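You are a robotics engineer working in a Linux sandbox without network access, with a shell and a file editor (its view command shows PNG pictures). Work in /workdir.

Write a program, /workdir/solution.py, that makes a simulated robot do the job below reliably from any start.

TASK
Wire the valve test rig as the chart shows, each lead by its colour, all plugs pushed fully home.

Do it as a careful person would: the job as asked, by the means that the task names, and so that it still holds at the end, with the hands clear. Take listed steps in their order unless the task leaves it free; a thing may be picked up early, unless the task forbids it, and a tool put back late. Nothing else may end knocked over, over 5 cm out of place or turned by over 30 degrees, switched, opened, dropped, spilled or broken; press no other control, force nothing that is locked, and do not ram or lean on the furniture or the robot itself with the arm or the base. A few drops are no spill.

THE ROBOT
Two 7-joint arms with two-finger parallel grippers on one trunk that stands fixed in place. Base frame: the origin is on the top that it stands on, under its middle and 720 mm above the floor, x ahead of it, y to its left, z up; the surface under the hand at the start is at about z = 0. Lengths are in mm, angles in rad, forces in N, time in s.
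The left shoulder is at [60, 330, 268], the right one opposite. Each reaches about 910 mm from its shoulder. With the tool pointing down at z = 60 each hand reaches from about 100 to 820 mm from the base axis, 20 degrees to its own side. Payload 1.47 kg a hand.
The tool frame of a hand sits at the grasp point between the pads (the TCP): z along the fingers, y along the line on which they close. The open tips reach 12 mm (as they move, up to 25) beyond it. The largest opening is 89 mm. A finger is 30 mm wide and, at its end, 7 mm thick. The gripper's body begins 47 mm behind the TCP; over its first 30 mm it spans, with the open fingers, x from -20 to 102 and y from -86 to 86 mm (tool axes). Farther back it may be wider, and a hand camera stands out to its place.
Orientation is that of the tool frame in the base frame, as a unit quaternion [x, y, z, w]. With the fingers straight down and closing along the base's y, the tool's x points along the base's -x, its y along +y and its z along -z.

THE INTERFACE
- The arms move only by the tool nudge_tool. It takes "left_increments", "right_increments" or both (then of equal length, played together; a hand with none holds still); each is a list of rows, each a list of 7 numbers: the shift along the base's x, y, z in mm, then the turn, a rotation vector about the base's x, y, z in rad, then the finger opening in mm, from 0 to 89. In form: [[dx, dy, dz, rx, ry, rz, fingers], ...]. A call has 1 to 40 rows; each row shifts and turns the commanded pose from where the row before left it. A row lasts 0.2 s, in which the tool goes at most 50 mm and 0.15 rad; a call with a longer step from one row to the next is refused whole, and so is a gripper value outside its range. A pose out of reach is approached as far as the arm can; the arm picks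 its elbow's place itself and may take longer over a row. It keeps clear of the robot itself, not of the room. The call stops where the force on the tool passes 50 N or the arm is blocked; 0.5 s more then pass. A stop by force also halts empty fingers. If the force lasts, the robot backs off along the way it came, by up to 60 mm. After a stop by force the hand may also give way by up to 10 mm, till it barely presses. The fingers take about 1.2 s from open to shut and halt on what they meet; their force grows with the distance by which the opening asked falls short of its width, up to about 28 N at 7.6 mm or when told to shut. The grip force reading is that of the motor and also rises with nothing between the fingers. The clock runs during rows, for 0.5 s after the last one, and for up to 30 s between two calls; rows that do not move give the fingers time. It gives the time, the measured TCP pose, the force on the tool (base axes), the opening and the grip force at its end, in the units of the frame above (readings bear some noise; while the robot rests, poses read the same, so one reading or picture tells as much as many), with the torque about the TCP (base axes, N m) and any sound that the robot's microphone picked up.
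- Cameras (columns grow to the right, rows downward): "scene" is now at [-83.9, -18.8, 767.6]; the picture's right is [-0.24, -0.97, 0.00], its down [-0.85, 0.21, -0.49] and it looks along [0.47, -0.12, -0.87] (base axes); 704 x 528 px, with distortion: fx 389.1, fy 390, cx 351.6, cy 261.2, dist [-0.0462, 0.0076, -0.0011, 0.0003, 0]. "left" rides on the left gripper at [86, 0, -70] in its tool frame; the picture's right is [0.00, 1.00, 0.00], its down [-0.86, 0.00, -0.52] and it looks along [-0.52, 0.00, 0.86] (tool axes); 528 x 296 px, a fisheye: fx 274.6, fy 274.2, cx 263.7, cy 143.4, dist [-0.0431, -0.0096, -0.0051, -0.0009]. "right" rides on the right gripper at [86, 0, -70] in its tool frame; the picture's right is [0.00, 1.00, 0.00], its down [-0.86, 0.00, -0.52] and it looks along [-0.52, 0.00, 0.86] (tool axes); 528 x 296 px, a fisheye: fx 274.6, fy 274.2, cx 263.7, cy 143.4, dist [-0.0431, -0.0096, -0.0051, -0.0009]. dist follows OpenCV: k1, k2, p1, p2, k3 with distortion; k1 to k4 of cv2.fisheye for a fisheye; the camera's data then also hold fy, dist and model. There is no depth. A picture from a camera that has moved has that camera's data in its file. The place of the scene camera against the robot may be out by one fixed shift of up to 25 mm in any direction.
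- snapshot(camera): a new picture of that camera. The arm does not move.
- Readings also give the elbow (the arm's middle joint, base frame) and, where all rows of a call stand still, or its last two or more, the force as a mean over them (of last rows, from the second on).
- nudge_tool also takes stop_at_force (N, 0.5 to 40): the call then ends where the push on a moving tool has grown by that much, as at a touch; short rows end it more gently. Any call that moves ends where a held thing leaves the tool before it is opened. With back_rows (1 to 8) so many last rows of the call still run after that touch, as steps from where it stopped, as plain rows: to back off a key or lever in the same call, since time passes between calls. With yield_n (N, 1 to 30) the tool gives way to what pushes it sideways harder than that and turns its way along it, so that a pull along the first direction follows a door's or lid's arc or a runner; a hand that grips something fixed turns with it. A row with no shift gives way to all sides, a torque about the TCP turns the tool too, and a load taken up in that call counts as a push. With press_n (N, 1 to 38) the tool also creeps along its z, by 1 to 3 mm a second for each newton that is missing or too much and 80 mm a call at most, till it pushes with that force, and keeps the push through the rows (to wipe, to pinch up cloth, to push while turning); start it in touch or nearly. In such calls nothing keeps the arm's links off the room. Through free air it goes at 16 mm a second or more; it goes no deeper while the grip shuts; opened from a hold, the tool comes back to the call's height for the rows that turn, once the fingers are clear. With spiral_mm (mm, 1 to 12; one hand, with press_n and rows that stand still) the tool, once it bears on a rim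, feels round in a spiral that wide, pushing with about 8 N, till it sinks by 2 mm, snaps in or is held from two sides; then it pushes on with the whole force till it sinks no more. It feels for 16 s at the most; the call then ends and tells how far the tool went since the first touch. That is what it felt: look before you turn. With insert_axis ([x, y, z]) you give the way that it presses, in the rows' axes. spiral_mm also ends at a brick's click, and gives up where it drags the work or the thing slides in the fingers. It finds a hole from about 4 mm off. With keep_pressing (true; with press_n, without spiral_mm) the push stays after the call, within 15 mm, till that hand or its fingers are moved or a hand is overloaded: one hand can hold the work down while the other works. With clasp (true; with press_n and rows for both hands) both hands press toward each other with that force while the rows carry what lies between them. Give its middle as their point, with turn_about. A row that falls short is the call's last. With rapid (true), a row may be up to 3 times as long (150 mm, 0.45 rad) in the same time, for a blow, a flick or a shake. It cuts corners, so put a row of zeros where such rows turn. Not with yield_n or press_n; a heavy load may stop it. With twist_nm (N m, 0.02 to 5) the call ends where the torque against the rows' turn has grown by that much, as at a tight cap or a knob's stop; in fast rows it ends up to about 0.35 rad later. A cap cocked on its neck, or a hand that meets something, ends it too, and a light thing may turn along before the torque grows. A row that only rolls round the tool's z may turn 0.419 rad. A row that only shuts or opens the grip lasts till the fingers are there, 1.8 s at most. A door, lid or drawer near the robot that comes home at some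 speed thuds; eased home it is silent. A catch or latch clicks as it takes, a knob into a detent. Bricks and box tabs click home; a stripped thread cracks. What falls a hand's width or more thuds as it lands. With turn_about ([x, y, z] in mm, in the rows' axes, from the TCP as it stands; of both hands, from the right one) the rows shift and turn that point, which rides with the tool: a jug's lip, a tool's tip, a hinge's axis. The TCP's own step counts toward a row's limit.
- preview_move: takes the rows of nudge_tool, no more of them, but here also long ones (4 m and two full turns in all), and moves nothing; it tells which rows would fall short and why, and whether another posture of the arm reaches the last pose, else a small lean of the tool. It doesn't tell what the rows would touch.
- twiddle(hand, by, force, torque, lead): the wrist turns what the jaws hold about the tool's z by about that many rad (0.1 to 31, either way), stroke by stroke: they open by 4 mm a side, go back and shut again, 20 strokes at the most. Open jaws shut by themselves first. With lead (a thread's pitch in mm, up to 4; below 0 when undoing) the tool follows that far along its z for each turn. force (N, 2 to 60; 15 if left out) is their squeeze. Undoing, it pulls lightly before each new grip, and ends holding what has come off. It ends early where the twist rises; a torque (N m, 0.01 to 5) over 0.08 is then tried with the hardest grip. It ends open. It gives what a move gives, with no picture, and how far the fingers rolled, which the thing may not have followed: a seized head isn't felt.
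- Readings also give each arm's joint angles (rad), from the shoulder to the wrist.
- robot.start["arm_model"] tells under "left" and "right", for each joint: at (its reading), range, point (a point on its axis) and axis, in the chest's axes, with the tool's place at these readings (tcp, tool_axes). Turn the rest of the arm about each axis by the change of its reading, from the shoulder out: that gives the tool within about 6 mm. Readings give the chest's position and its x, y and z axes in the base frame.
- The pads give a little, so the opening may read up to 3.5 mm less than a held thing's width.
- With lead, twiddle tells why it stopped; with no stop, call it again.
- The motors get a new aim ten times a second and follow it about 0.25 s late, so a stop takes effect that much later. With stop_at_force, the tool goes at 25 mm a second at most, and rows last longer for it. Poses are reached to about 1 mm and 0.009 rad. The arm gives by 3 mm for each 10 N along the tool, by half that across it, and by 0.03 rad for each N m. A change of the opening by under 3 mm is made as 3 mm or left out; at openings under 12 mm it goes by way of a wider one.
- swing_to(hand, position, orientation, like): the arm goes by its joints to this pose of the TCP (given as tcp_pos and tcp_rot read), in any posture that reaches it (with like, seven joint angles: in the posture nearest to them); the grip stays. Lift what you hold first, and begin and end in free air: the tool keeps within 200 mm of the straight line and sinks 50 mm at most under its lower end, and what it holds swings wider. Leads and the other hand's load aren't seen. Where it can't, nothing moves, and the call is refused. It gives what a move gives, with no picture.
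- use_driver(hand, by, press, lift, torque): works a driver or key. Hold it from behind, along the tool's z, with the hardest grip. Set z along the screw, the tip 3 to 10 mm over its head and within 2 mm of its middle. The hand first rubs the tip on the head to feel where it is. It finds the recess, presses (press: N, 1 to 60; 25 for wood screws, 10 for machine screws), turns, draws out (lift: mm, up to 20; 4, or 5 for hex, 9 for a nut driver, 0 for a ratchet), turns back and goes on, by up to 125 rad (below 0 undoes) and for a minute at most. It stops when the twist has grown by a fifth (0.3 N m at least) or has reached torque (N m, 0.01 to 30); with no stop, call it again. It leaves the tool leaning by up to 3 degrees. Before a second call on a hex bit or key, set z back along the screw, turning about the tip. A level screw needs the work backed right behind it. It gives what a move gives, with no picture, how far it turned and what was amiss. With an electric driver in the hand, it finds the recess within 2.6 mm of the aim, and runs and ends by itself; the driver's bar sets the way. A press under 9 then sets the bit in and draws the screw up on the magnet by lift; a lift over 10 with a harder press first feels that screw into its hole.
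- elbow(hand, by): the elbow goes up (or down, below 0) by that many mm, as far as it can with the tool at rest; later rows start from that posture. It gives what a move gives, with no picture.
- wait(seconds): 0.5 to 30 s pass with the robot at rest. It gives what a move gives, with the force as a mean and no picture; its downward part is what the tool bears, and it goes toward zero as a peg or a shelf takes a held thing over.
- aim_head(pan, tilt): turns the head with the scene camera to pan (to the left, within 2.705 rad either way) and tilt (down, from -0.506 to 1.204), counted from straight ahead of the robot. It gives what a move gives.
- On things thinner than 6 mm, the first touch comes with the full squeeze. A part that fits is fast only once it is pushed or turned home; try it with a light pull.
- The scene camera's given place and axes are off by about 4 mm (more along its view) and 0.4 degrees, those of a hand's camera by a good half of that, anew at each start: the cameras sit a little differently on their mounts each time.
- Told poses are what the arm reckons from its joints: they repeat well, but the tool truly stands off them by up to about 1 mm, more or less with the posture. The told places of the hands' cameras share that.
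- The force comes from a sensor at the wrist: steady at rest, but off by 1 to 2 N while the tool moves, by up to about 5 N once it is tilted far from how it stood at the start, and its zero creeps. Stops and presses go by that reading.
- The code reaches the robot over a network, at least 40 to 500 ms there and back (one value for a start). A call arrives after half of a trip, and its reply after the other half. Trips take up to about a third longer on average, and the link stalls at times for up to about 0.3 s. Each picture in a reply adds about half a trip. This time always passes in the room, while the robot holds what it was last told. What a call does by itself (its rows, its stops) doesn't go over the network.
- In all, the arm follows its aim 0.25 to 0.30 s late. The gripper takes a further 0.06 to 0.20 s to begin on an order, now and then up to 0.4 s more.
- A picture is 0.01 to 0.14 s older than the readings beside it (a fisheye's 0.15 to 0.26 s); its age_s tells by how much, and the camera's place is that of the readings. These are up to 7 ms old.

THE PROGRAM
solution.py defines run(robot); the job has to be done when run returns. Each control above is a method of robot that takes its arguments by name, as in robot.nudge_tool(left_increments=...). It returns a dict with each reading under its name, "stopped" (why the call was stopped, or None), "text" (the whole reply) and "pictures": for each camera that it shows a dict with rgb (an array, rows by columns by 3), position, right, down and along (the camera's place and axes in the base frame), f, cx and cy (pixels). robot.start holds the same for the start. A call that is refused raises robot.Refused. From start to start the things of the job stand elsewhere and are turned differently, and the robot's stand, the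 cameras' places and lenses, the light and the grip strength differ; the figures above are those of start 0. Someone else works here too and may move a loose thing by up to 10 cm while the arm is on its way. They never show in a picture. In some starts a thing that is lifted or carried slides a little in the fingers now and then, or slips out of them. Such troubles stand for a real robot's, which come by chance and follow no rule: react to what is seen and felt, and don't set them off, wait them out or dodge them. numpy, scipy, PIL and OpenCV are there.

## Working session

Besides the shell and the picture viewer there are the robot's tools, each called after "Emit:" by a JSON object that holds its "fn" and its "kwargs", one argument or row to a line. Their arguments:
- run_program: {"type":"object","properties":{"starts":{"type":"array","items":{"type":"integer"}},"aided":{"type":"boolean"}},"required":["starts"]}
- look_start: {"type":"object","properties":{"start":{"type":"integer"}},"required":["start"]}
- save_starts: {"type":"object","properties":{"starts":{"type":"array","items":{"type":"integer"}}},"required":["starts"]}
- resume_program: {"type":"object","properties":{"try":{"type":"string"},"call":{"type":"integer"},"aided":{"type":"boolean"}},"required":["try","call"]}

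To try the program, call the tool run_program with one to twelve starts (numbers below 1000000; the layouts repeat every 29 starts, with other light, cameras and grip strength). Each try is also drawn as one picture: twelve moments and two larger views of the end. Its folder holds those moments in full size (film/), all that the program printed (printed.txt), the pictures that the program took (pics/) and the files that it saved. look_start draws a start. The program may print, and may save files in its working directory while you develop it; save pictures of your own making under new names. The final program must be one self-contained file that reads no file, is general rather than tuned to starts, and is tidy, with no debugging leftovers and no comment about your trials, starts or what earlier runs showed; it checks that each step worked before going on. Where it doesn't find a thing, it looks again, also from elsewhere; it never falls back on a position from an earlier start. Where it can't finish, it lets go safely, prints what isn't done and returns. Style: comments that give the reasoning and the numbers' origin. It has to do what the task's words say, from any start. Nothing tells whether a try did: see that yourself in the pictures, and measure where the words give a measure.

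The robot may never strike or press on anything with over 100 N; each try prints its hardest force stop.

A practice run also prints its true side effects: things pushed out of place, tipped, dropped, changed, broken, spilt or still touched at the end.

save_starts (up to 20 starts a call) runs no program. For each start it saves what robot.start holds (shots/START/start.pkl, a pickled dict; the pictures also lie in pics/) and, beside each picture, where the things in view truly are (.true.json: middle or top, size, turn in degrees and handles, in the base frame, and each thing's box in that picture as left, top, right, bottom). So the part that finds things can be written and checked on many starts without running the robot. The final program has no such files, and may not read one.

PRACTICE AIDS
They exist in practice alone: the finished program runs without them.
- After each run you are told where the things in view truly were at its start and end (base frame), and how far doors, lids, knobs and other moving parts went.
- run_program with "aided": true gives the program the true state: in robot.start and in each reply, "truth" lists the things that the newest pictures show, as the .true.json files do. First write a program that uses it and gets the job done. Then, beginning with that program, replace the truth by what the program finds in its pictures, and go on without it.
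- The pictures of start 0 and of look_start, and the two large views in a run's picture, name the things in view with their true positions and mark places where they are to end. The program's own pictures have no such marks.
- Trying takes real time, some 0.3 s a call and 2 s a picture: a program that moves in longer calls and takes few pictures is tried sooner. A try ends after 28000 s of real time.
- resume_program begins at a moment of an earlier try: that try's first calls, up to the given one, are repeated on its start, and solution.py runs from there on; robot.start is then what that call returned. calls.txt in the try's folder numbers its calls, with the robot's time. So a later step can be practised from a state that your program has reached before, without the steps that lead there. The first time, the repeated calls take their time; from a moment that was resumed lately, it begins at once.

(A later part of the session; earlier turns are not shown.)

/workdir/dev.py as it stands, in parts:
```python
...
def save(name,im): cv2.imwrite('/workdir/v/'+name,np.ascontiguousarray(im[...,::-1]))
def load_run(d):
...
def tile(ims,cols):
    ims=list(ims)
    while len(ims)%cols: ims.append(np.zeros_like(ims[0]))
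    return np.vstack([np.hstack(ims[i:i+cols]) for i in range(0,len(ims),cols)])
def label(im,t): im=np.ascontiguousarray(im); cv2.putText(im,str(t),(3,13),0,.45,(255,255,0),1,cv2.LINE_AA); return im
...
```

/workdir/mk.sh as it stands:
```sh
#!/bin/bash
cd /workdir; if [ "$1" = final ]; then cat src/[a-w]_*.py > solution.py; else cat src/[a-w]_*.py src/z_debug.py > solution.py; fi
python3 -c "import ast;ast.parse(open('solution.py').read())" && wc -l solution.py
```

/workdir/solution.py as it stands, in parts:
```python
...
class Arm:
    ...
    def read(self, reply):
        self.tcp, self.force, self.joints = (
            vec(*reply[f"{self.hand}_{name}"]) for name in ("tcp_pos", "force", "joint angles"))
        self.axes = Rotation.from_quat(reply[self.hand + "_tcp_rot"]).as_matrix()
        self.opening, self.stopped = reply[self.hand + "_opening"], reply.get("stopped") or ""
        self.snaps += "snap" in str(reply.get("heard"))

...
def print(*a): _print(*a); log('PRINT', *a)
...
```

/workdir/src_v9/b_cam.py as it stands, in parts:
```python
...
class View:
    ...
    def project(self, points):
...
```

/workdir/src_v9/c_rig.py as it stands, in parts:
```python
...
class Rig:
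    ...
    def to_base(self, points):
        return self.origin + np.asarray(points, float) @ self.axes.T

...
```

View /workdir/v/a.png

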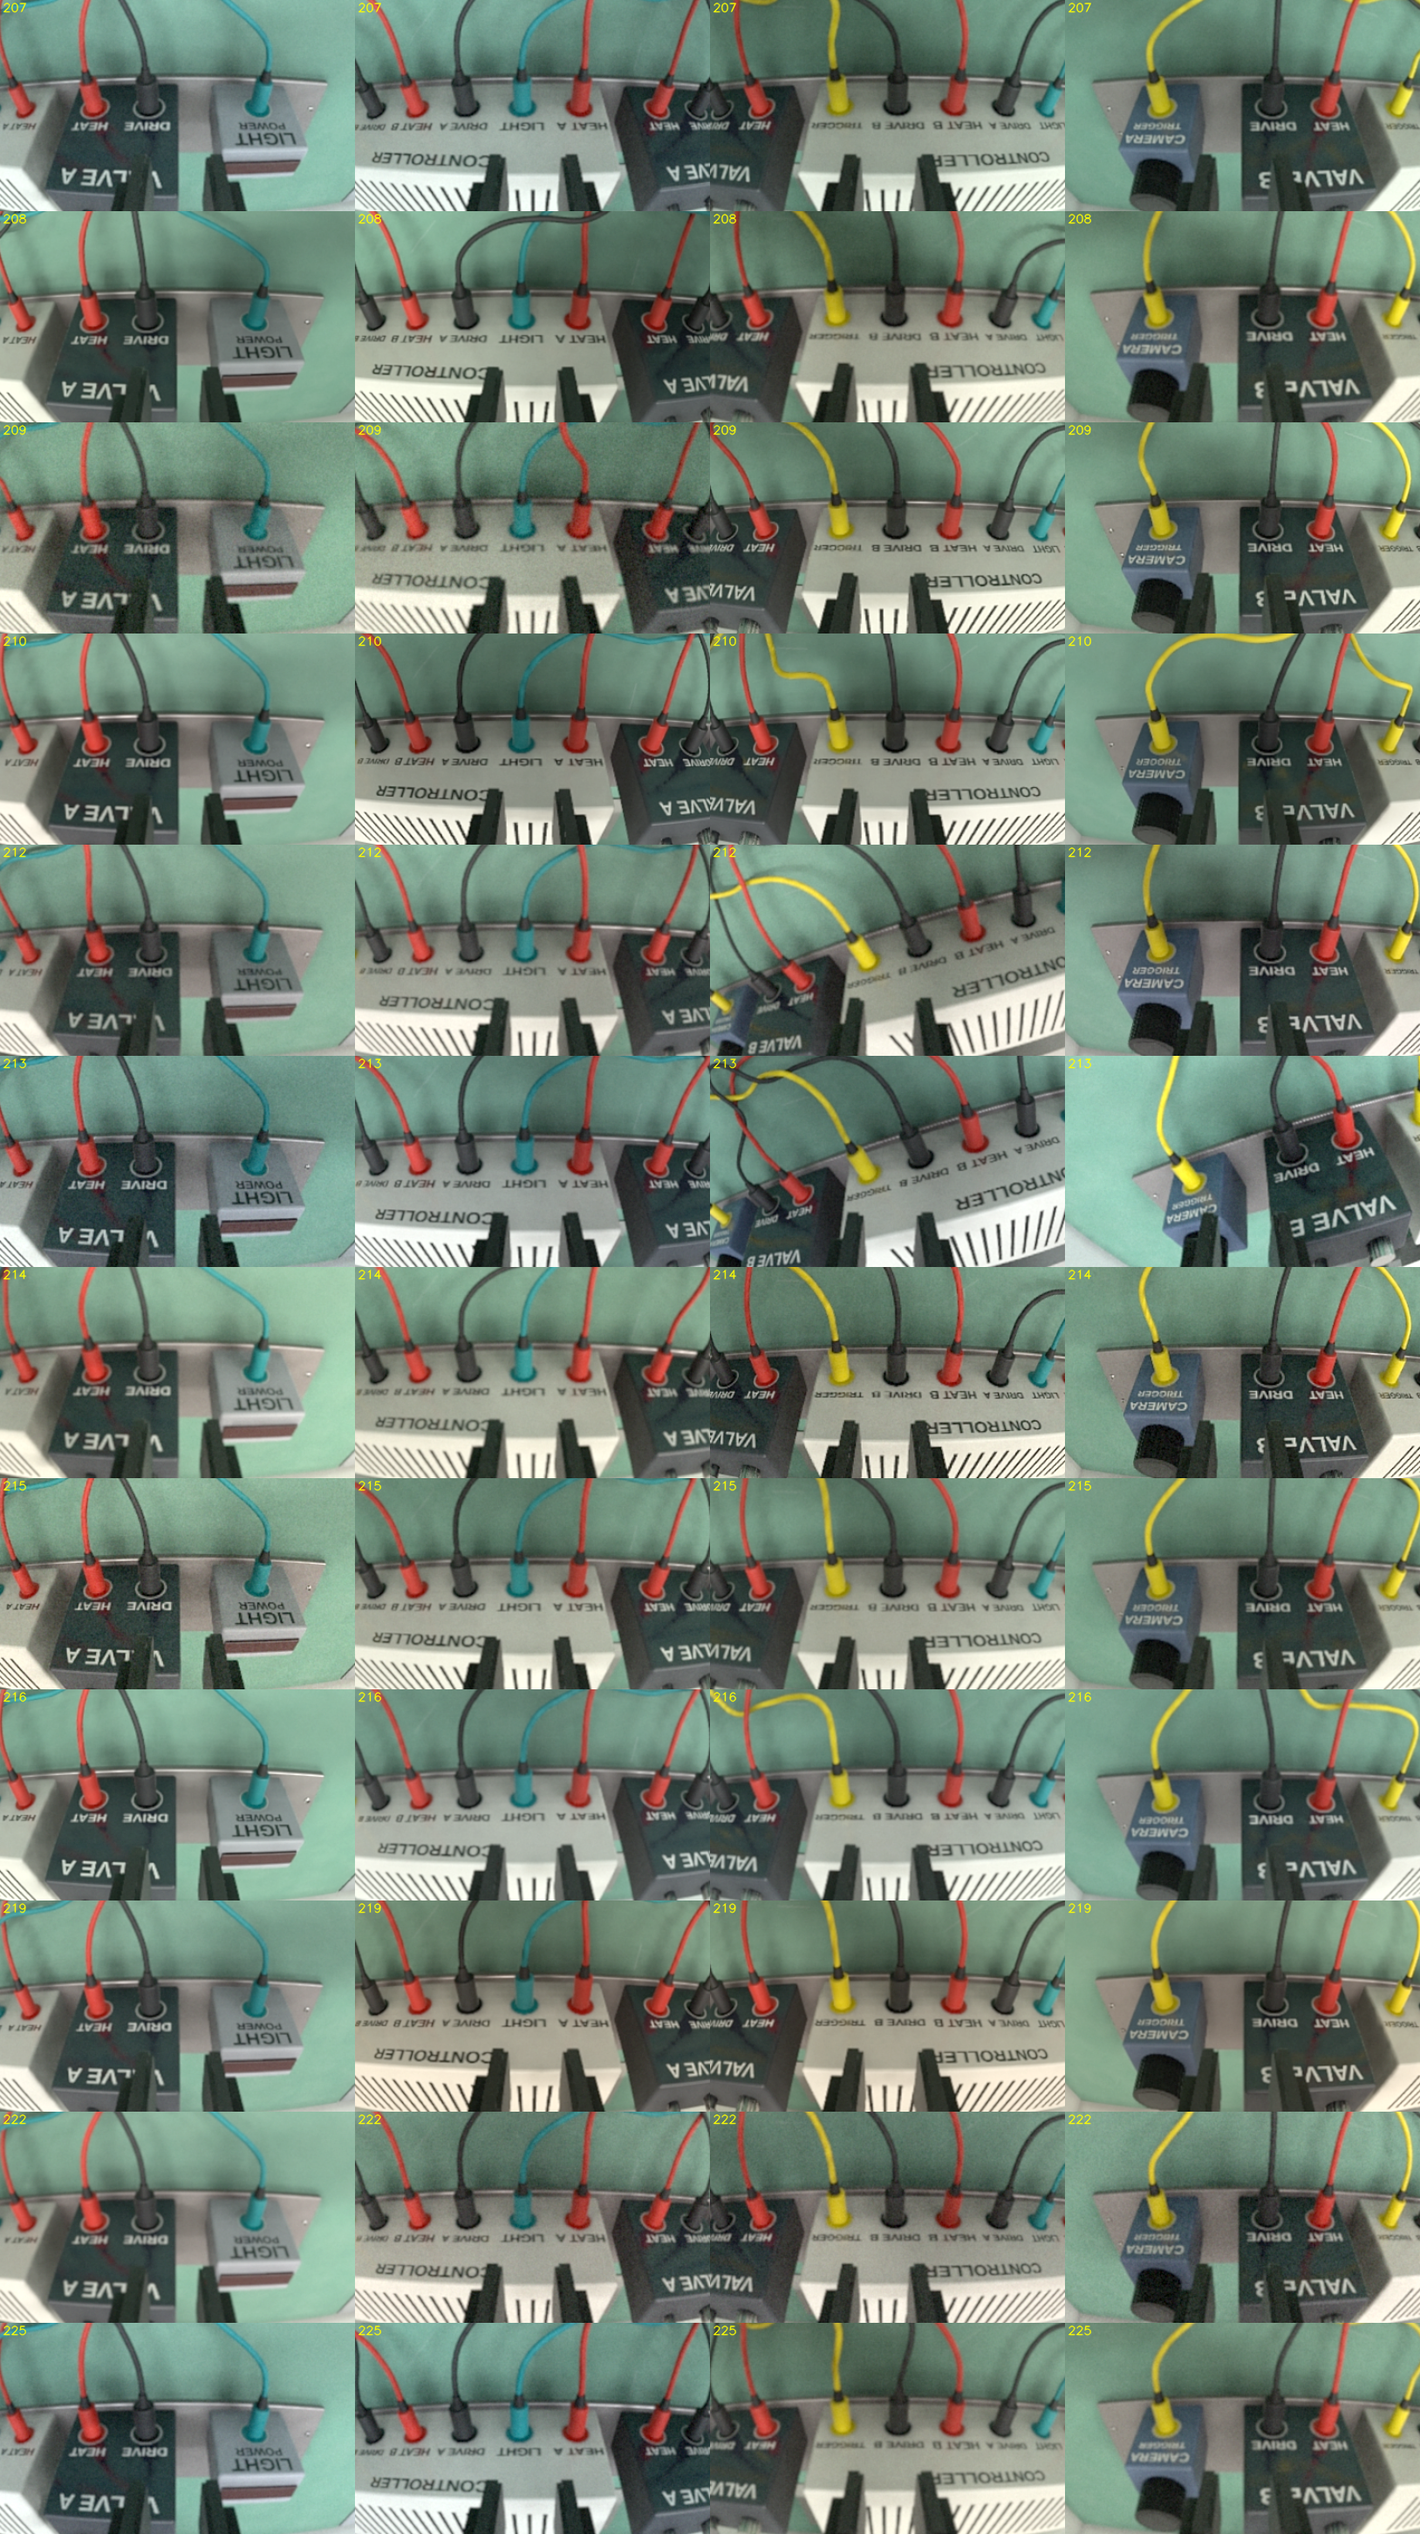

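```bash
cd /workdir && for r in 207 212; do grep -B4 -A3 "held up" runs/050_start$r/log.txt | sed -E 's/  +/ /g' | cut -c1-260; echo; done; grep -h "REFUSED" runs/050_*/log.txt | cut -c1-200 | head; grep -hE "stopped|blocked" runs/050_*/log.txt | grep -v "changed by as much" | sed -E 's/  +/ /g' | cut -c1-280 | head
```

```text
SURVEY 51 HEATA:(-87,88,-94|0.92) DRIVEB:(-118,-111,91|0.74) TRIGGER:(-155,26,99|0.82) LIGHT:(-203,28,-97|0.89) DRIVEA:(-313,9,-105|0.79) HEATB:(-158,-48,78|0.73) VAHEAT:(-56,442,85|0.96) VBHEAT:(-247,-393,-106|0.90) VADRIVE:(-217,353,76|0.81) VBDRIVE:(-126,-4
DO 56 tow left DRIVE A socket [424. 35.1 40. ] aim [0. 0. 0.] [-284.7 96.2 26.3 -115.4 5.7 0. ] [-260.4 104. 26.3 -121.5 5.7 0. ]
57 t85 approach<hover l swing -> [478.4 439.1 504.4] [ 50.4 -4.9 -39.7] F [-0.7 -1.6 0.4] M [15 -7 6] op 16.8 g 0.1 gap 221 q4 1.94 q7 -1.98 Q 0.60,-0.56,-0.39,1.94,-0.80,1.34,-1.98 
58 t88 approach<hover l swing -> [546.9 170.1 582.8] [ 4.1 2.6 -83. ] F [-1.6 -1.3 0.1] M [ 3 -4 18] op 16.8 g 0.0 gap 29 q4 1.65 q7 0.27 Q -0.94,-0.63,0.94,1.65,-2.95,-0.43,0.27 
PRINT DRIVE A: the left arm was held up
59 t90 park<let_go l swing -> [477.4 172.2 828.5] [ -3.7 -12.5 -125.3] F [-1.4 -0.7 1.3] M [-6 26 8] op 16.8 g 0.0 gap 79 q4 1.69 q7 -0.40 Q -0.51,-0.62,0.52,1.69,-2.22,0.23,-0.40 
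60 t93 park<let_go l swing -> [385.4 430.8 875.4] [ 27.7 -48.7 -122.4] F [-0.7 -1.6 2.2] M [-32 18 6] op 16.8 g 0.1 gap 132 q4 1.71 q7 -0.99 Q -0.18,-0.64,0.14,1.71,-1.52,0.83,-0.99 
61 t95 park<let_go l swing -> [366.1 559.4 621.2] [ 87.3 -28. -40.7] F [-0.4 -2.3 0.5] M [15 -4 8] op 16.8 g 0.0 gap 206 q4 1.75 q7 -1.62 Q 0.21,-0.65,-0.26,1.75,-0.83,1.47,-1.62 

59 t85 hover<tow l nudge [0. 0. 0.] -> [311.9 233.4 103.7] [-43.5 0.1 -32.3] F [-0.3 0.1 -0.3] M [-3 -5 2] op 44.3 g 0.0 gap 137 q4 3.02 q7 0.92 Q 1.41,-0.92,-0.84,3.02,1.84,-0.58,0.92 
60 hover<tow snap left
60 travel<come_near swing_to REFUSED it found no way there; nothing moved 1.77,-1.36,-1.43,3.05,1.23,-1.07,1.10
61 t88 travel<come_near l nudge [ 14.5 0.2 -49.6] -> [326.3 234.6 54.4] [-43.4 -0.2 -31.9] F [-0.2 0. 0. ] M [-2 -3 1] op 44.3 g 0.1 gap 111 q4 2.91 q7 0.43 Q 1.03,-0.34,-0.68,2.91,2.28,0.02,0.43 
PRINT HEAT A: the left arm was held up
62 t89 park<let_go l swing -> [316.9 234.4 102.7] [-43.4 -0. -32. ] F [-0.1 -0.2 0. ] M [ 1 -2 1] op 44.3 g 0.1 gap 132 q4 2.88 q7 0.33 Q 1.11,-0.63,-0.71,2.88,2.37,-0.30,0.33 
63 t90 park<let_go l swing -> [289.8 234.8 146.7] [-43.4 0. -32.1] F [-0.5 0.2 -0.2] M [-5 -8 1] op 44.3 g 0.0 gap 100 q4 2.87 q7 0.21 Q 1.04,-0.83,-0.55,2.87,2.56,-0.52,0.21 
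64 t91 park<let_go l swing -> [263.4 234.3 190.1] [-43.4 -0. -32. ] F [ 0. 0.3 -0.3] M [-6 -2 -1] op 44.3 g 0.1 gap 76 q4 2.82 q7 0.11 Q 0.96,-0.95,-0.39,2.82,2.74,-0.69,0.11 
--
82 t124 hover<tow l nudge [0. 0. 0.] -> [315.9 233.4 104.5] [-43.4 -0. -32. ] F [-0.1 -0.2 0.1] M [ 1 -1 2] op 44.3 g 0.1 gap 141 q4 3.00 q7 0.92 Q 1.43,-0.92,-0.87,3.00,1.83,-0.59,0.92 
83 hover<tow snap left
83 travel<come_near swing_to REFUSED it found no way there; nothing moved 1.76,-1.36,-1.43,3.06,1.23,-1.06,1.10
84 t126 travel<come_near l nudge [ 10.5 0.8 -50.4] -> [326.7 235.3 53.3] [-43.4 -0. -32. ] F [ 0. 0.2 -0.3] M [-5 -1 -1] op 44.3 g 0.0 gap 109 q4 2.91 q7 0.41 Q 1.02,-0.34,-0.68,2.91,2.30,0.02,0.41 
PRINT HEAT A: the left arm was held up
85 t127 park<let_go l swing -> [317.3 234.7 103.1] [-43.2 0.2 -32.1] F [ 0. -0.2 -0.1] M [ 1 -1 2] op 44.3 g 0.1 gap 130 q4 2.88 q7 0.34 Q 1.10,-0.63,-0.70,2.88,2.37,-0.29,0.34 
86 t128 park<let_go l swing -> [289.8 235.8 147. ] [-43.4 0.1 -32.1] F [0.1 0. 0.1] M [-1 1 -1] op 44.3 g 0.1 gap 98 q4 2.86 q7 0.16 Q 1.01,-0.82,-0.55,2.86,2.60,-0.51,0.16 
87 t130 park<let_go l swing -> [263. 235.4 189.6] [-43.5 0.1 -31.9] F [-0.1 0.2 0. ] M [-3 -1 0] op 44.3 g 0.1 gap 75 q4 2.83 q7 0.11 Q 0.96,-0.96,-0.39,2.83,2.74,-0.70,0.11 

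591 park<let_go swing_to REFUSED it found no way there; nothing moved 0.74,0.22,0.54,1.93,-0.34,0.99,-1.70
60 travel<come_near swing_to REFUSED it found no way there; nothing moved 1.77,-1.36,-1.43,3.05,1.23,-1.07,1.10
83 travel<come_near swing_to REFUSED it found no way there; nothing moved 1.76,-1.36,-1.43,3.06,1.23,-1.06,1.10
149 travel<come_near swing_to REFUSED it found no way there; nothing moved 1.36,-0.91,-1.22,3.04,1.46,-0.51,0.90
622 travel<tow swing_to REFUSED it found no way there; nothing moved 1.23,0.79,-2.17,3.05,1.01,1.40,0.15
51 approach<hover swing_to REFUSED it found no way there; nothing moved 1.05,0.35,0.19,1.68,-0.12,1.20,-0.40
517 t711 lift<tow l nudge stop [ 0. 0. 25.] -> [ 223.7 -238.9 40.7] [73.3 -0.2 -5.7] F [-1. -0.2 0.4] M [ 2 -13 -2] op 6.4 g 27.7 gap 48 q4 1.59 q7 -0.35 Q 1.05,0.72,0.33,1.59,-0.33,0.97,-0.35 stopped in row 3 (left hand): the held thing left the tool; the commanded pose is now t
```

```bash
cd /workdir && cat src/c_rig.py src/e_plan.py
```

```text
# ------------------------------------------------------------------------------- the rig

# Sockets by their labels, as (place along the rig from the controller's middle, to the left;
# colour). Neighbours in one housing are 45 mm apart.
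SOCKETS = {
    "LIGHT POWER": (315.0, "teal"), "VALVE A DRIVE": (227.5, "black"),
    "VALVE A HEAT": (182.5, "red"), "HEAT A": (112.5, "red"), "LIGHT": (67.5, "teal"),
    "DRIVE A": (22.5, "black"), "HEAT B": (-22.5, "red"), "DRIVE B": (-67.5, "black"),
    "TRIGGER": (-112.5, "yellow"), "VALVE B HEAT": (-182.5, "red"),
    "VALVE B DRIVE": (-227.5, "black"), "CAMERA TRIGGER": (-315.0, "yellow"),
}
# The chart: controller socket, and the unit's port that its lead goes to.
CHART = (("DRIVE A", "VALVE A DRIVE"), ("DRIVE B", "VALVE B DRIVE"), ("HEAT A", "VALVE A HEAT"),
         ("HEAT B", "VALVE B HEAT"), ("LIGHT", "LIGHT POWER"), ("TRIGGER", "CAMERA TRIGGER"))
SOCKET_HEIGHT, DISC_RADIUS = 40.0, 11.0

# Fixed things as boxes (low corner, high corner) in the rig's frame.
FIXTURES = np.array([
    [[-13, -385, 0], [110, 385, 2]],         # base plate, lower than it is: it may be touched
    [[0, 280, 0], [60, 350, 88]],            # light
    [[0, 158, 0], [60, 252, 122]],           # valve A
    [[22, 168, 0], [50, 240, 190]],          # its syringe and knob
    [[0, -137, 0], [100, 137, 103]],         # controller
    [[0, -252, 0], [60, -158, 122]],         # valve B
    [[22, -242, 0], [50, -170, 190]],        # its syringe and knob
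    [[0, -350, 0], [60, -280, 130]],         # camera
    [[110, -215, 0], [300, 215, 500]],       # chart
    [[290, -900, 0], [900, 900, 2000]],      # wall behind
    [[-900, -900, 0], [900, -595, 2000]],    # wall on the right
    [[-300, 640, 0], [300, 1200, 60]],       # work on the next bench
    [[-60, 740, 0], [300, 1200, 400]],       # its chart
], float)
# The scene camera's mast in the base frame: foot, bracket and post.
MAST = np.array([[[-55, -52, 0], [52, 52, 85]], [[-130, -30, 80], [76, 30, 120]],
                 [[-130, -25, 120], [5, 25, 900]]], float)


class Rig:
    """The rig's frame: origin on the table under the middle of the controller's face,
    x into the sockets."""

    def __init__(self, x, y, yaw=0.0):
        self.origin, self.yaw, self.axes = vec(x, y, 0.0), yaw, turn(Z, yaw)
        self.inward = self.axes[:, 0]
        self.boxes = FIXTURES       # the seated plugs join these

    def to_base(self, points):
        return self.origin + np.asarray(points, float) @ self.axes.T

    def from_base(self, points):
        return (points - self.origin) @ self.axes

    def socket(self, name):
        return self.to_base([0.0, SOCKETS[name][0], SOCKET_HEIGHT])

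    def gap(self, points):
        """Distance from points to the nearest fixed thing."""
        return np.minimum(box_distance(self.from_base(points), self.boxes), box_distance(points, MAST))

    def in_sight(self, view, points):
        """False where a fixed thing stands before a point."""
        return ~(behind_boxes(points, view.position, MAST[:2])
                 | behind_boxes(self.from_base(points), self.from_base(view.position), self.boxes))


def disc_contrast(view, places, edge):
    """For rows of (x, y, z, yaw) of the rig: the summed contrast of the eight coloured socket
    discs, between rings that run edge mm inside and outside their rims."""
    angle = np.arange(12) * np.pi / 6
    ring = np.multiply.outer([DISC_RADIUS - edge, DISC_RADIUS + edge],
                             [np.cos(angle), np.sin(angle)]).transpose(1, 0, 2)
    x, y, z, yaw = places.T[:, :, None, None]
    total = 0
    for offset, colour in SOCKETS.values():
        if colour != "black":
            along = offset + ring[0]
            points = np.stack([x - along * np.sin(yaw), y + along * np.cos(yaw),
                               z + SOCKET_HEIGHT + ring[1]], -1)
            shade = view.shade(colour, points).mean(-1)
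            total = total + shade[:, 0] - shade[:, 1]
    return total


def find_rig(views, near=None):
    """The rig that fits the socket discs in these views best, or None if few of them fit."""
    def fit(edge):
        return lambda places: sum(disc_contrast(view, np.insert(places, 2, 0, 1), edge)
                                  for view in views)

    if near is None:        # wherever the arms could work on it, in steps of half a disc's radius
        places = grid(np.arange(300, 520, 5), np.arange(-340, 260, 5), [0])
    else:
        places = grid(*[np.arange(-45, 46, 3)] * 2, [0]) + np.r_[near.origin[:2], near.yaw]
    best, score = climb(fit(4), places[fit(4)(places).argmax()], (2, 2, 0.015), 2)
    if score < 1.8:         # a disc that shows well counts nearly 1
        return None
    return Rig(*climb(fit(1.5), best, (1, 1, 0.006))[0])


def scene_mount(picture, rig):
    """The shift of the scene camera's place that puts the socket discs where the rig is. The
    search covers the 25 mm by which that place may be out, and the error of its axes."""
    view = View(picture)

    def fit(edge):
        return lambda places: disc_contrast(view, np.insert(places, 3, rig.yaw, 1), edge)

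    places = rig.origin + grid(*[np.arange(-36, 37, 4)] * 3)
    seen = climb(fit(2.5), places[fit(4)(places).argmax()], (2, 2, 2), 3)[0]
    return (rig.origin - seen) @ view.axes


# -------------------------------------------------------------------- clearance and paths

# A pose is (x, y, z, yaw, tilt, roll) of the TCP. Along a route yaw is not wrapped, so that it
# also tells which way round the hand turns.

# The shut hand as balls in the tool frame: x, y, z, radius, and how far each moves along y
# for a millimetre of opening.
HAND_BALLS = np.array(
    [[x, y * side, z, r, spread * side] for side in (1, -1) for x, y, z, r, spread in (
        (8, 0, 17, 8, 0.5), (-8, 0, 17, 8, 0.5), (8, 6, -5, 9, 0.5), (-8, 6, -5, 9, 0.5),  # fingers
        (15, 7, 24.9, 0, 0.5), (-15, 7, 24.9, 0, 0.5),                                     # corners
        (0, 10, -26, 18, 0.5), (0, 39, -50, 19.5, 0.25), (0, 15, -55, 20, 0),              # links
        (0, 33, -80, 22, 0), (0, 16, -115, 38, 0), (-43, 12, -94, 16, 0))]                 # body
    + [[88, 0, -72, 24, 0], [50, 0, -85, 24, 0], [0, 0, -165, 48, 0]])           # camera, flange
# The radii of the balls that enclose an arm; arm_balls places them.
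ARM_RADII = vec(60, 60, 80, 62, 62, 60, 60, 75, 70, 55, 52, 66, 30, 34)
MOTOR_ROOM = vec(122, 164)  # the robot keeps its wrist and its flange this far from a shoulder's motor
COLUMN_RADIUS = 60.0
# The robot itself stops the gripper's axis and the camera this far from a column.
GUARDED, GUARD_ROOM = np.array([[0, 0, -60], [88, 0, -72]]), vec(78, 40)


def moved(pose, shift):
    return pose + np.r_[shift, 0, 0, 0]


def column_gap(points, hands=HANDS):
    return np.min([segment_distance(points, shoulder(hand) * (1, 1, 0), shoulder(hand))
                   for hand in hands], 0) - COLUMN_RADIUS


def hand_gap(rig, pose, opening=OPEN):
    """Least distance from the hand to the fixtures, the mast and the arms' columns."""
    axes = tool_axes(*pose[3:])
    balls = pose[:3] + (HAND_BALLS[:, :3] + HAND_BALLS[:, 4:] * opening * Y) @ axes.T
    return min((np.minimum(rig.gap(balls), column_gap(balls)) - HAND_BALLS[:, 3]).min(),
               (column_gap(pose[:3] + GUARDED @ axes.T) - GUARD_ROOM).min())


def arm_balls(hand, joints):
    """The middles of ARM_RADII's balls, from the shoulder to the fingertips. Shoulder, elbow
    and forearm bulge along their joints' axes."""
    elbow, wrist, tcp, axes = forward(hand, joints)
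    hinge = turn(Z, -SIDE[hand] * np.atleast_2d(joints)[:, 0]) @ Y * -SIDE[hand]
    across, near = unit(np.cross(elbow - shoulder(hand), wrist - elbow)), (2 * elbow + wrist) / 3
    on_hand = [tcp + axes @ point for point in (-247 * Z, -160 * Z, -60 * Z, vec(88, 0, -72), 5 * Z)]
    return np.stack([shoulder(hand) + 110 * hinge, shoulder(hand) - 60 * hinge,
                     (shoulder(hand) + elbow) / 2, elbow + 80 * across, elbow - 80 * across,
                     near + 55 * across, near - 55 * across, (elbow + 2 * wrist) / 3, wrist]
                    + on_hand, 1)


def arm_gap(rig, hand, joints, other):
    """Least distance from an arm's links to the room, to its own shoulder and to the other arm,
    which stands at the joint angles other."""
    other_hand = HANDS[hand == HANDS[0]]
    balls, others = arm_balls(hand, joints), arm_balls(other_hand, other)[0]
    links = balls[:, 2:10]
    room = np.minimum.reduce([rig.gap(links), links[..., 2] - 40, column_gap(links, [other_hand])])
    apart = (cdist(balls.reshape(-1, 3), others) - ARM_RADII).min(1).reshape(balls.shape[:2])
    folded = [np.linalg.norm(balls[:, (8, 10)] - motor, axis=2) - MOTOR_ROOM
              for motor in (balls[:, :1], others[0])]
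    return np.hstack([room - ARM_RADII[2:10], apart - ARM_RADII, *folded]).min(1)


def joint_move_is_clear(rig, hand, a, b, other):
    """Whether the joints can go straight from a to b with the hand high above the leads."""
    joints = np.linspace(a, b, int(abs(b - a).max() / 0.1) + 2)
    balls = arm_balls(hand, joints)[:, 10:]
    room = np.minimum.reduce([rig.gap(balls), column_gap(balls) - 12, balls[..., 2] - 120])
    return (room - ARM_RADII[10:]).min() > 3 and arm_gap(rig, hand, joints, other).min() > 10


def steps(waypoints):
    """Poses along a route, close enough for a swing to keep to a straight line."""
    poses = [waypoints[0]]
    for a, b in zip(waypoints, waypoints[1:]):
        stride = 70 if min(a[2], b[2]) < 160 else 110
        count = int(max(np.linalg.norm((b - a)[:3]) / stride, abs(b - a)[3:].max() / 0.45)) + 1
        poses += list(np.linspace(a, b, count + 1)[1:])
    return poses


@lru_cache(4096)
def rate_postures(rig, hand, pose, other):
    """The usable postures for a pose, and their costs. Cheap is an upright elbow with room round
    it, no joint near its end and a wrist that is not straight."""
    options = postures(hand, vec(*pose[:3]), tool_axes(*pose[3:]))
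    options = options[(options[:, 3] < 3.06) & (abs(options[:, 5]) > 0.2)]
    margin = np.minimum(options - JOINT_LOW, JOINT_HIGH - options)
    margin[:, 3] *= 2           # the elbow works close to its end all over this table
    margin[:, 5] = np.minimum(margin[:, 5], abs(options[:, 5]))
    cost = (8 * (np.maximum(0.5 - margin, 0) ** 2).sum(1) + options ** 2 @ (0.1, 0, 0.1, 0, 0.05, 0, 0)
            + ((566 - forward(hand, options)[0][:, 2]) / 120) ** 2)
    options, cost = options[cost < 9], cost[cost < 9]
    gap = arm_gap(rig, hand, options, other) if len(options) else cost
    return options[gap > 10], (cost + 3 * np.maximum(1 - gap / 50, 0) ** 2)[gap > 10]


def plan_postures(rig, hand, poses, other, start=None, finish=None):
    """The cheapest chain of postures through closely spaced poses, with little joint travel, or
    None. It begins at the joint angles start, and ends where the joints can go straight on to
    finish, if these are given."""
    layers, links, total = [], [], 0.0
    for pose in poses:
        if start is not None and not layers:
            options, cost = start[None], np.zeros(1)
        else:
            options, cost = rate_postures(rig, hand, tuple(pose.round(3)), tuple(other))
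        if layers and len(options):
            # With the upper arm upright, joints 1 and 3 trade against each other so fast that
            # the sampled postures lie wider apart.
            limit = 1.5 if len(layers[-1]) == 1 and abs(layers[-1][0, 1]) < 0.25 else 0.75
            way = total + np.where(cdist(options, layers[-1], "chebyshev") < limit,
                                   3 * cdist(options, layers[-1], "sqeuclidean"), np.inf)
            cost = cost + way.min(1)
            links.append(way.argmin(1))
        if not np.isfinite(cost).any():
            return None
        total = cost
        layers.append(options)
    if finish is not None:
        total = total + 0.1 * ((layers[-1] - finish) ** 2).sum(1)
    for index in np.argsort(total)[:np.isfinite(total).sum():3][:12]:
        if finish is None or joint_move_is_clear(rig, hand, layers[-1][index], finish, other):
            chain = [layers[-1][index]]
            for options, link in zip(layers[-2::-1], links[::-1]):
                index = link[index]
                chain.append(options[index])
            return chain[::-1]
    return None
```

```bash
cd /workdir && ./mk.sh final && awk 'length>104' solution.py | wc -l; python -m pyflakes solution.py 2>&1 | head; sed -n '/def pick_up(self/,/def press(self/p' src/h_job.py; sed -n '/def pinches/,/def handles/p' src/h_job.py; python - <<'E'
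import ast,re
s=open('/workdir/solution.py').read(); t=ast.parse(s)
names=set()
for n in ast.walk(t):
    if isinstance(n,(ast.FunctionDef,ast.ClassDef)): names.add(n.name)
for n in t.body:
    if isinstance(n,ast.Assign):
        for x in ast.walk(n.targets[0]):
            if isinstance(x,ast.Name): names.add(x.id)
    if isinstance(n,(ast.Import,ast.ImportFrom)):
        for a in n.names: names.add(a.asname or a.name)
print([n for n in names if len(re.findall(r'\b'+n+r'\b',s))<2])
E
```

```text
1816 solution.py
0
python3.13: No module named pyflakes
    def pick_up(self, end, arm, grip, route):
        """Takes hold of a plug that lies on the mat below the hand, and tells the grip."""
        landings = [(ahead, opening) for ahead, opening in end.plug.landings(self.close_views[-1])
                    if not ahead or hand_gap(self.rig, moved(grip, ahead * end.plug.axis)) > 3]
        if not (landings or end.awkward):
            raise NoRoom("no room for the fingers")
        end.plug, grip = self.come_near(arm, end.plug, grip, route)
        if landings and landings[0][0]:
            end.plug, grip = self.comb(arm, end.plug, grip, *landings[0])
        self.land(arm, grip)
        self.take(arm, end.plug)
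        return grip

    def view_round(self, arm, plug, grip, then):
        """Looks at a plug below the hand from both sides as well, and tells how it stands."""
        views = self.close_views[-1:]
        for yaw in grip[3] + vec(0.9, -0.9):
            aside = Plug(plug.colour, plug.centre, heading(yaw)).grip(yaw, grip[4])
            with suppress(Setback):
                self.travel(arm, [self.raised(aside, HOVER)], self.hovering(grip) + then)
                views.append(arm.look())
        self.travel(arm, [self.raised(grip, HOVER)], self.hovering(grip)[1:] + then)
        return plug.stance(views) if len(views) > 1 else plug

    def pick_up_propped(self, end, arm, grip, plug):
        """Takes hold of a plug that stands nose down, and presses it level on the mat. It turns
        between the pads, about the middle of their touch, 5 mm behind its own."""
        pivot, axis, radius = plug.centre - 5 * plug.axis, heading(plug.yaw), RADIUS[end.colour]
        end.plug = Plug(end.colour, np.r_[pivot[:2], radius] + 5 * axis, axis)
        grip, self.close_views = end.plug.grip(*grip[3:5]), []
        if hand_gap(self.rig, grip) < 0:
            raise NoRoom("no room for the fingers")
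        arm.go(self.raised(grip, HOVER - 20), step=12)
        arm.go(moved(grip, (pivot[2] - radius + 1.5) * Z), step=5, stop_at_force=4)
        self.take(arm, end.plug)
        arm.go(moved(grip, -6 * Z), step=2, stop_at_force=18)
        end.plug.centre[:2] += (arm.tcp - grip[:3])[:2]     # the hand gives way after such a stop
        return grip

    def connect(self, end, arm, grip, roll):
        """Picks up a loose plug and plugs it in."""
        route = next(route for route in self.carry_routes(end, grip, self.seat_pose(arm, end, roll))
                     if self.way_in(arm, self.hovering(grip) + route))
        end.plug, grip = self.hover(arm, end.plug, grip, route)
        # One that fits poorly has a lead across it, or does not lie flat.
        plug = end.plug if end.plug.fit > 0.72 else self.view_round(arm, end.plug, grip, route)
        if plug.centre[2] > RADIUS[end.colour] + 3:
            pinned, grip = False, self.pick_up_propped(end, arm, grip, plug)
        else:
            pinned, grip = end.plug.pinned(self.close_views[-1]), self.pick_up(end, arm, grip, route)
        seat = self.seat_pose(arm, end, roll, (end.plug.centre - arm.tcp) @ arm.axes * (1, 0, 1))
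        back = 3 * Z - (PIN[end.colour] + 12) * end.plug.axis
        if pinned and hand_gap(self.rig, moved(grip, back)) > 0:    # else the pin would hook that lead
            arm.nudge(back, step=6, stop_at_force=6)
        self.lift(arm, end.plug)
        self.travel(arm, [self.raised(grip, HOVER)] + route[1:-2], self.before_socket(end, seat))
        if not end.plug.fills(arm.opening):
            raise Setback("the plug slipped out")
        snaps, unsure = arm.snaps, True
        try:
            unsure = self.insert(arm, end, seat)
        finally:    # after a setback too, a plug that has snapped or was let go may be in its socket
            if arm.snaps > snaps or not arm.loaded:
                self.mark(end, True)
                end.doubtful = unsure
                arm.set_grip(OPEN)
        arm.nudge(LOW * Z, step=12)

    def press(self, end, arm, seat):
    def pinches(self, stretch):
        """Ways to pinch a stretch of cable, best first: arm and grip. If it is pinched askew, the
        plug had better trail behind the hand, where it is turned away from the panel."""
        found = []
        for way, arm in product((np.pi, 0), self.arms):
            for rank, (tilt, skew) in enumerate(PINCHES):
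                grip = stretch.grip(stretch.yaw + way + skew, tilt)
                if (hand_gap(self.rig, grip, stretch.opening(grip)) > 2.5
                        and self.way_in(arm, self.hovering(grip))):
                    found.append((abs(skew) * (100 if way else 150) + 20 * (rank > 0), arm, grip))
                    break
        return sorted(found, key=lambda entry: entry[0])

    def handles(self, end, course):
[]
```

```bash
cd /workdir && ls shots | wc -l; cat > t101.py <<'E'
exec(open('dev.py').read())
ims=[]
for d in sorted(glob.glob('runs/050_*')+glob.glob('runs/043_*')):
    rig,M,view=load_run(d); n=[n for n,m in M.items() if m['cam']=='scene'][0]; v=view(n)
    c=v.project(rig.to_base(np.array([200.,0,180])))
    im=cv2.getRectSubPix(np.ascontiguousarray(v.picture['rgb']),(230,130),(float(c[0]),float(c[1])))
    ims.append(label(cv2.resize(im,None,fx=1.5,fy=1.5,interpolation=cv2.INTER_CUBIC),d[-3:]))
save('a.png',tile(ims,4))
E
python t101.py; ./mk.sh
```

```text
40
1893 solution.py
```

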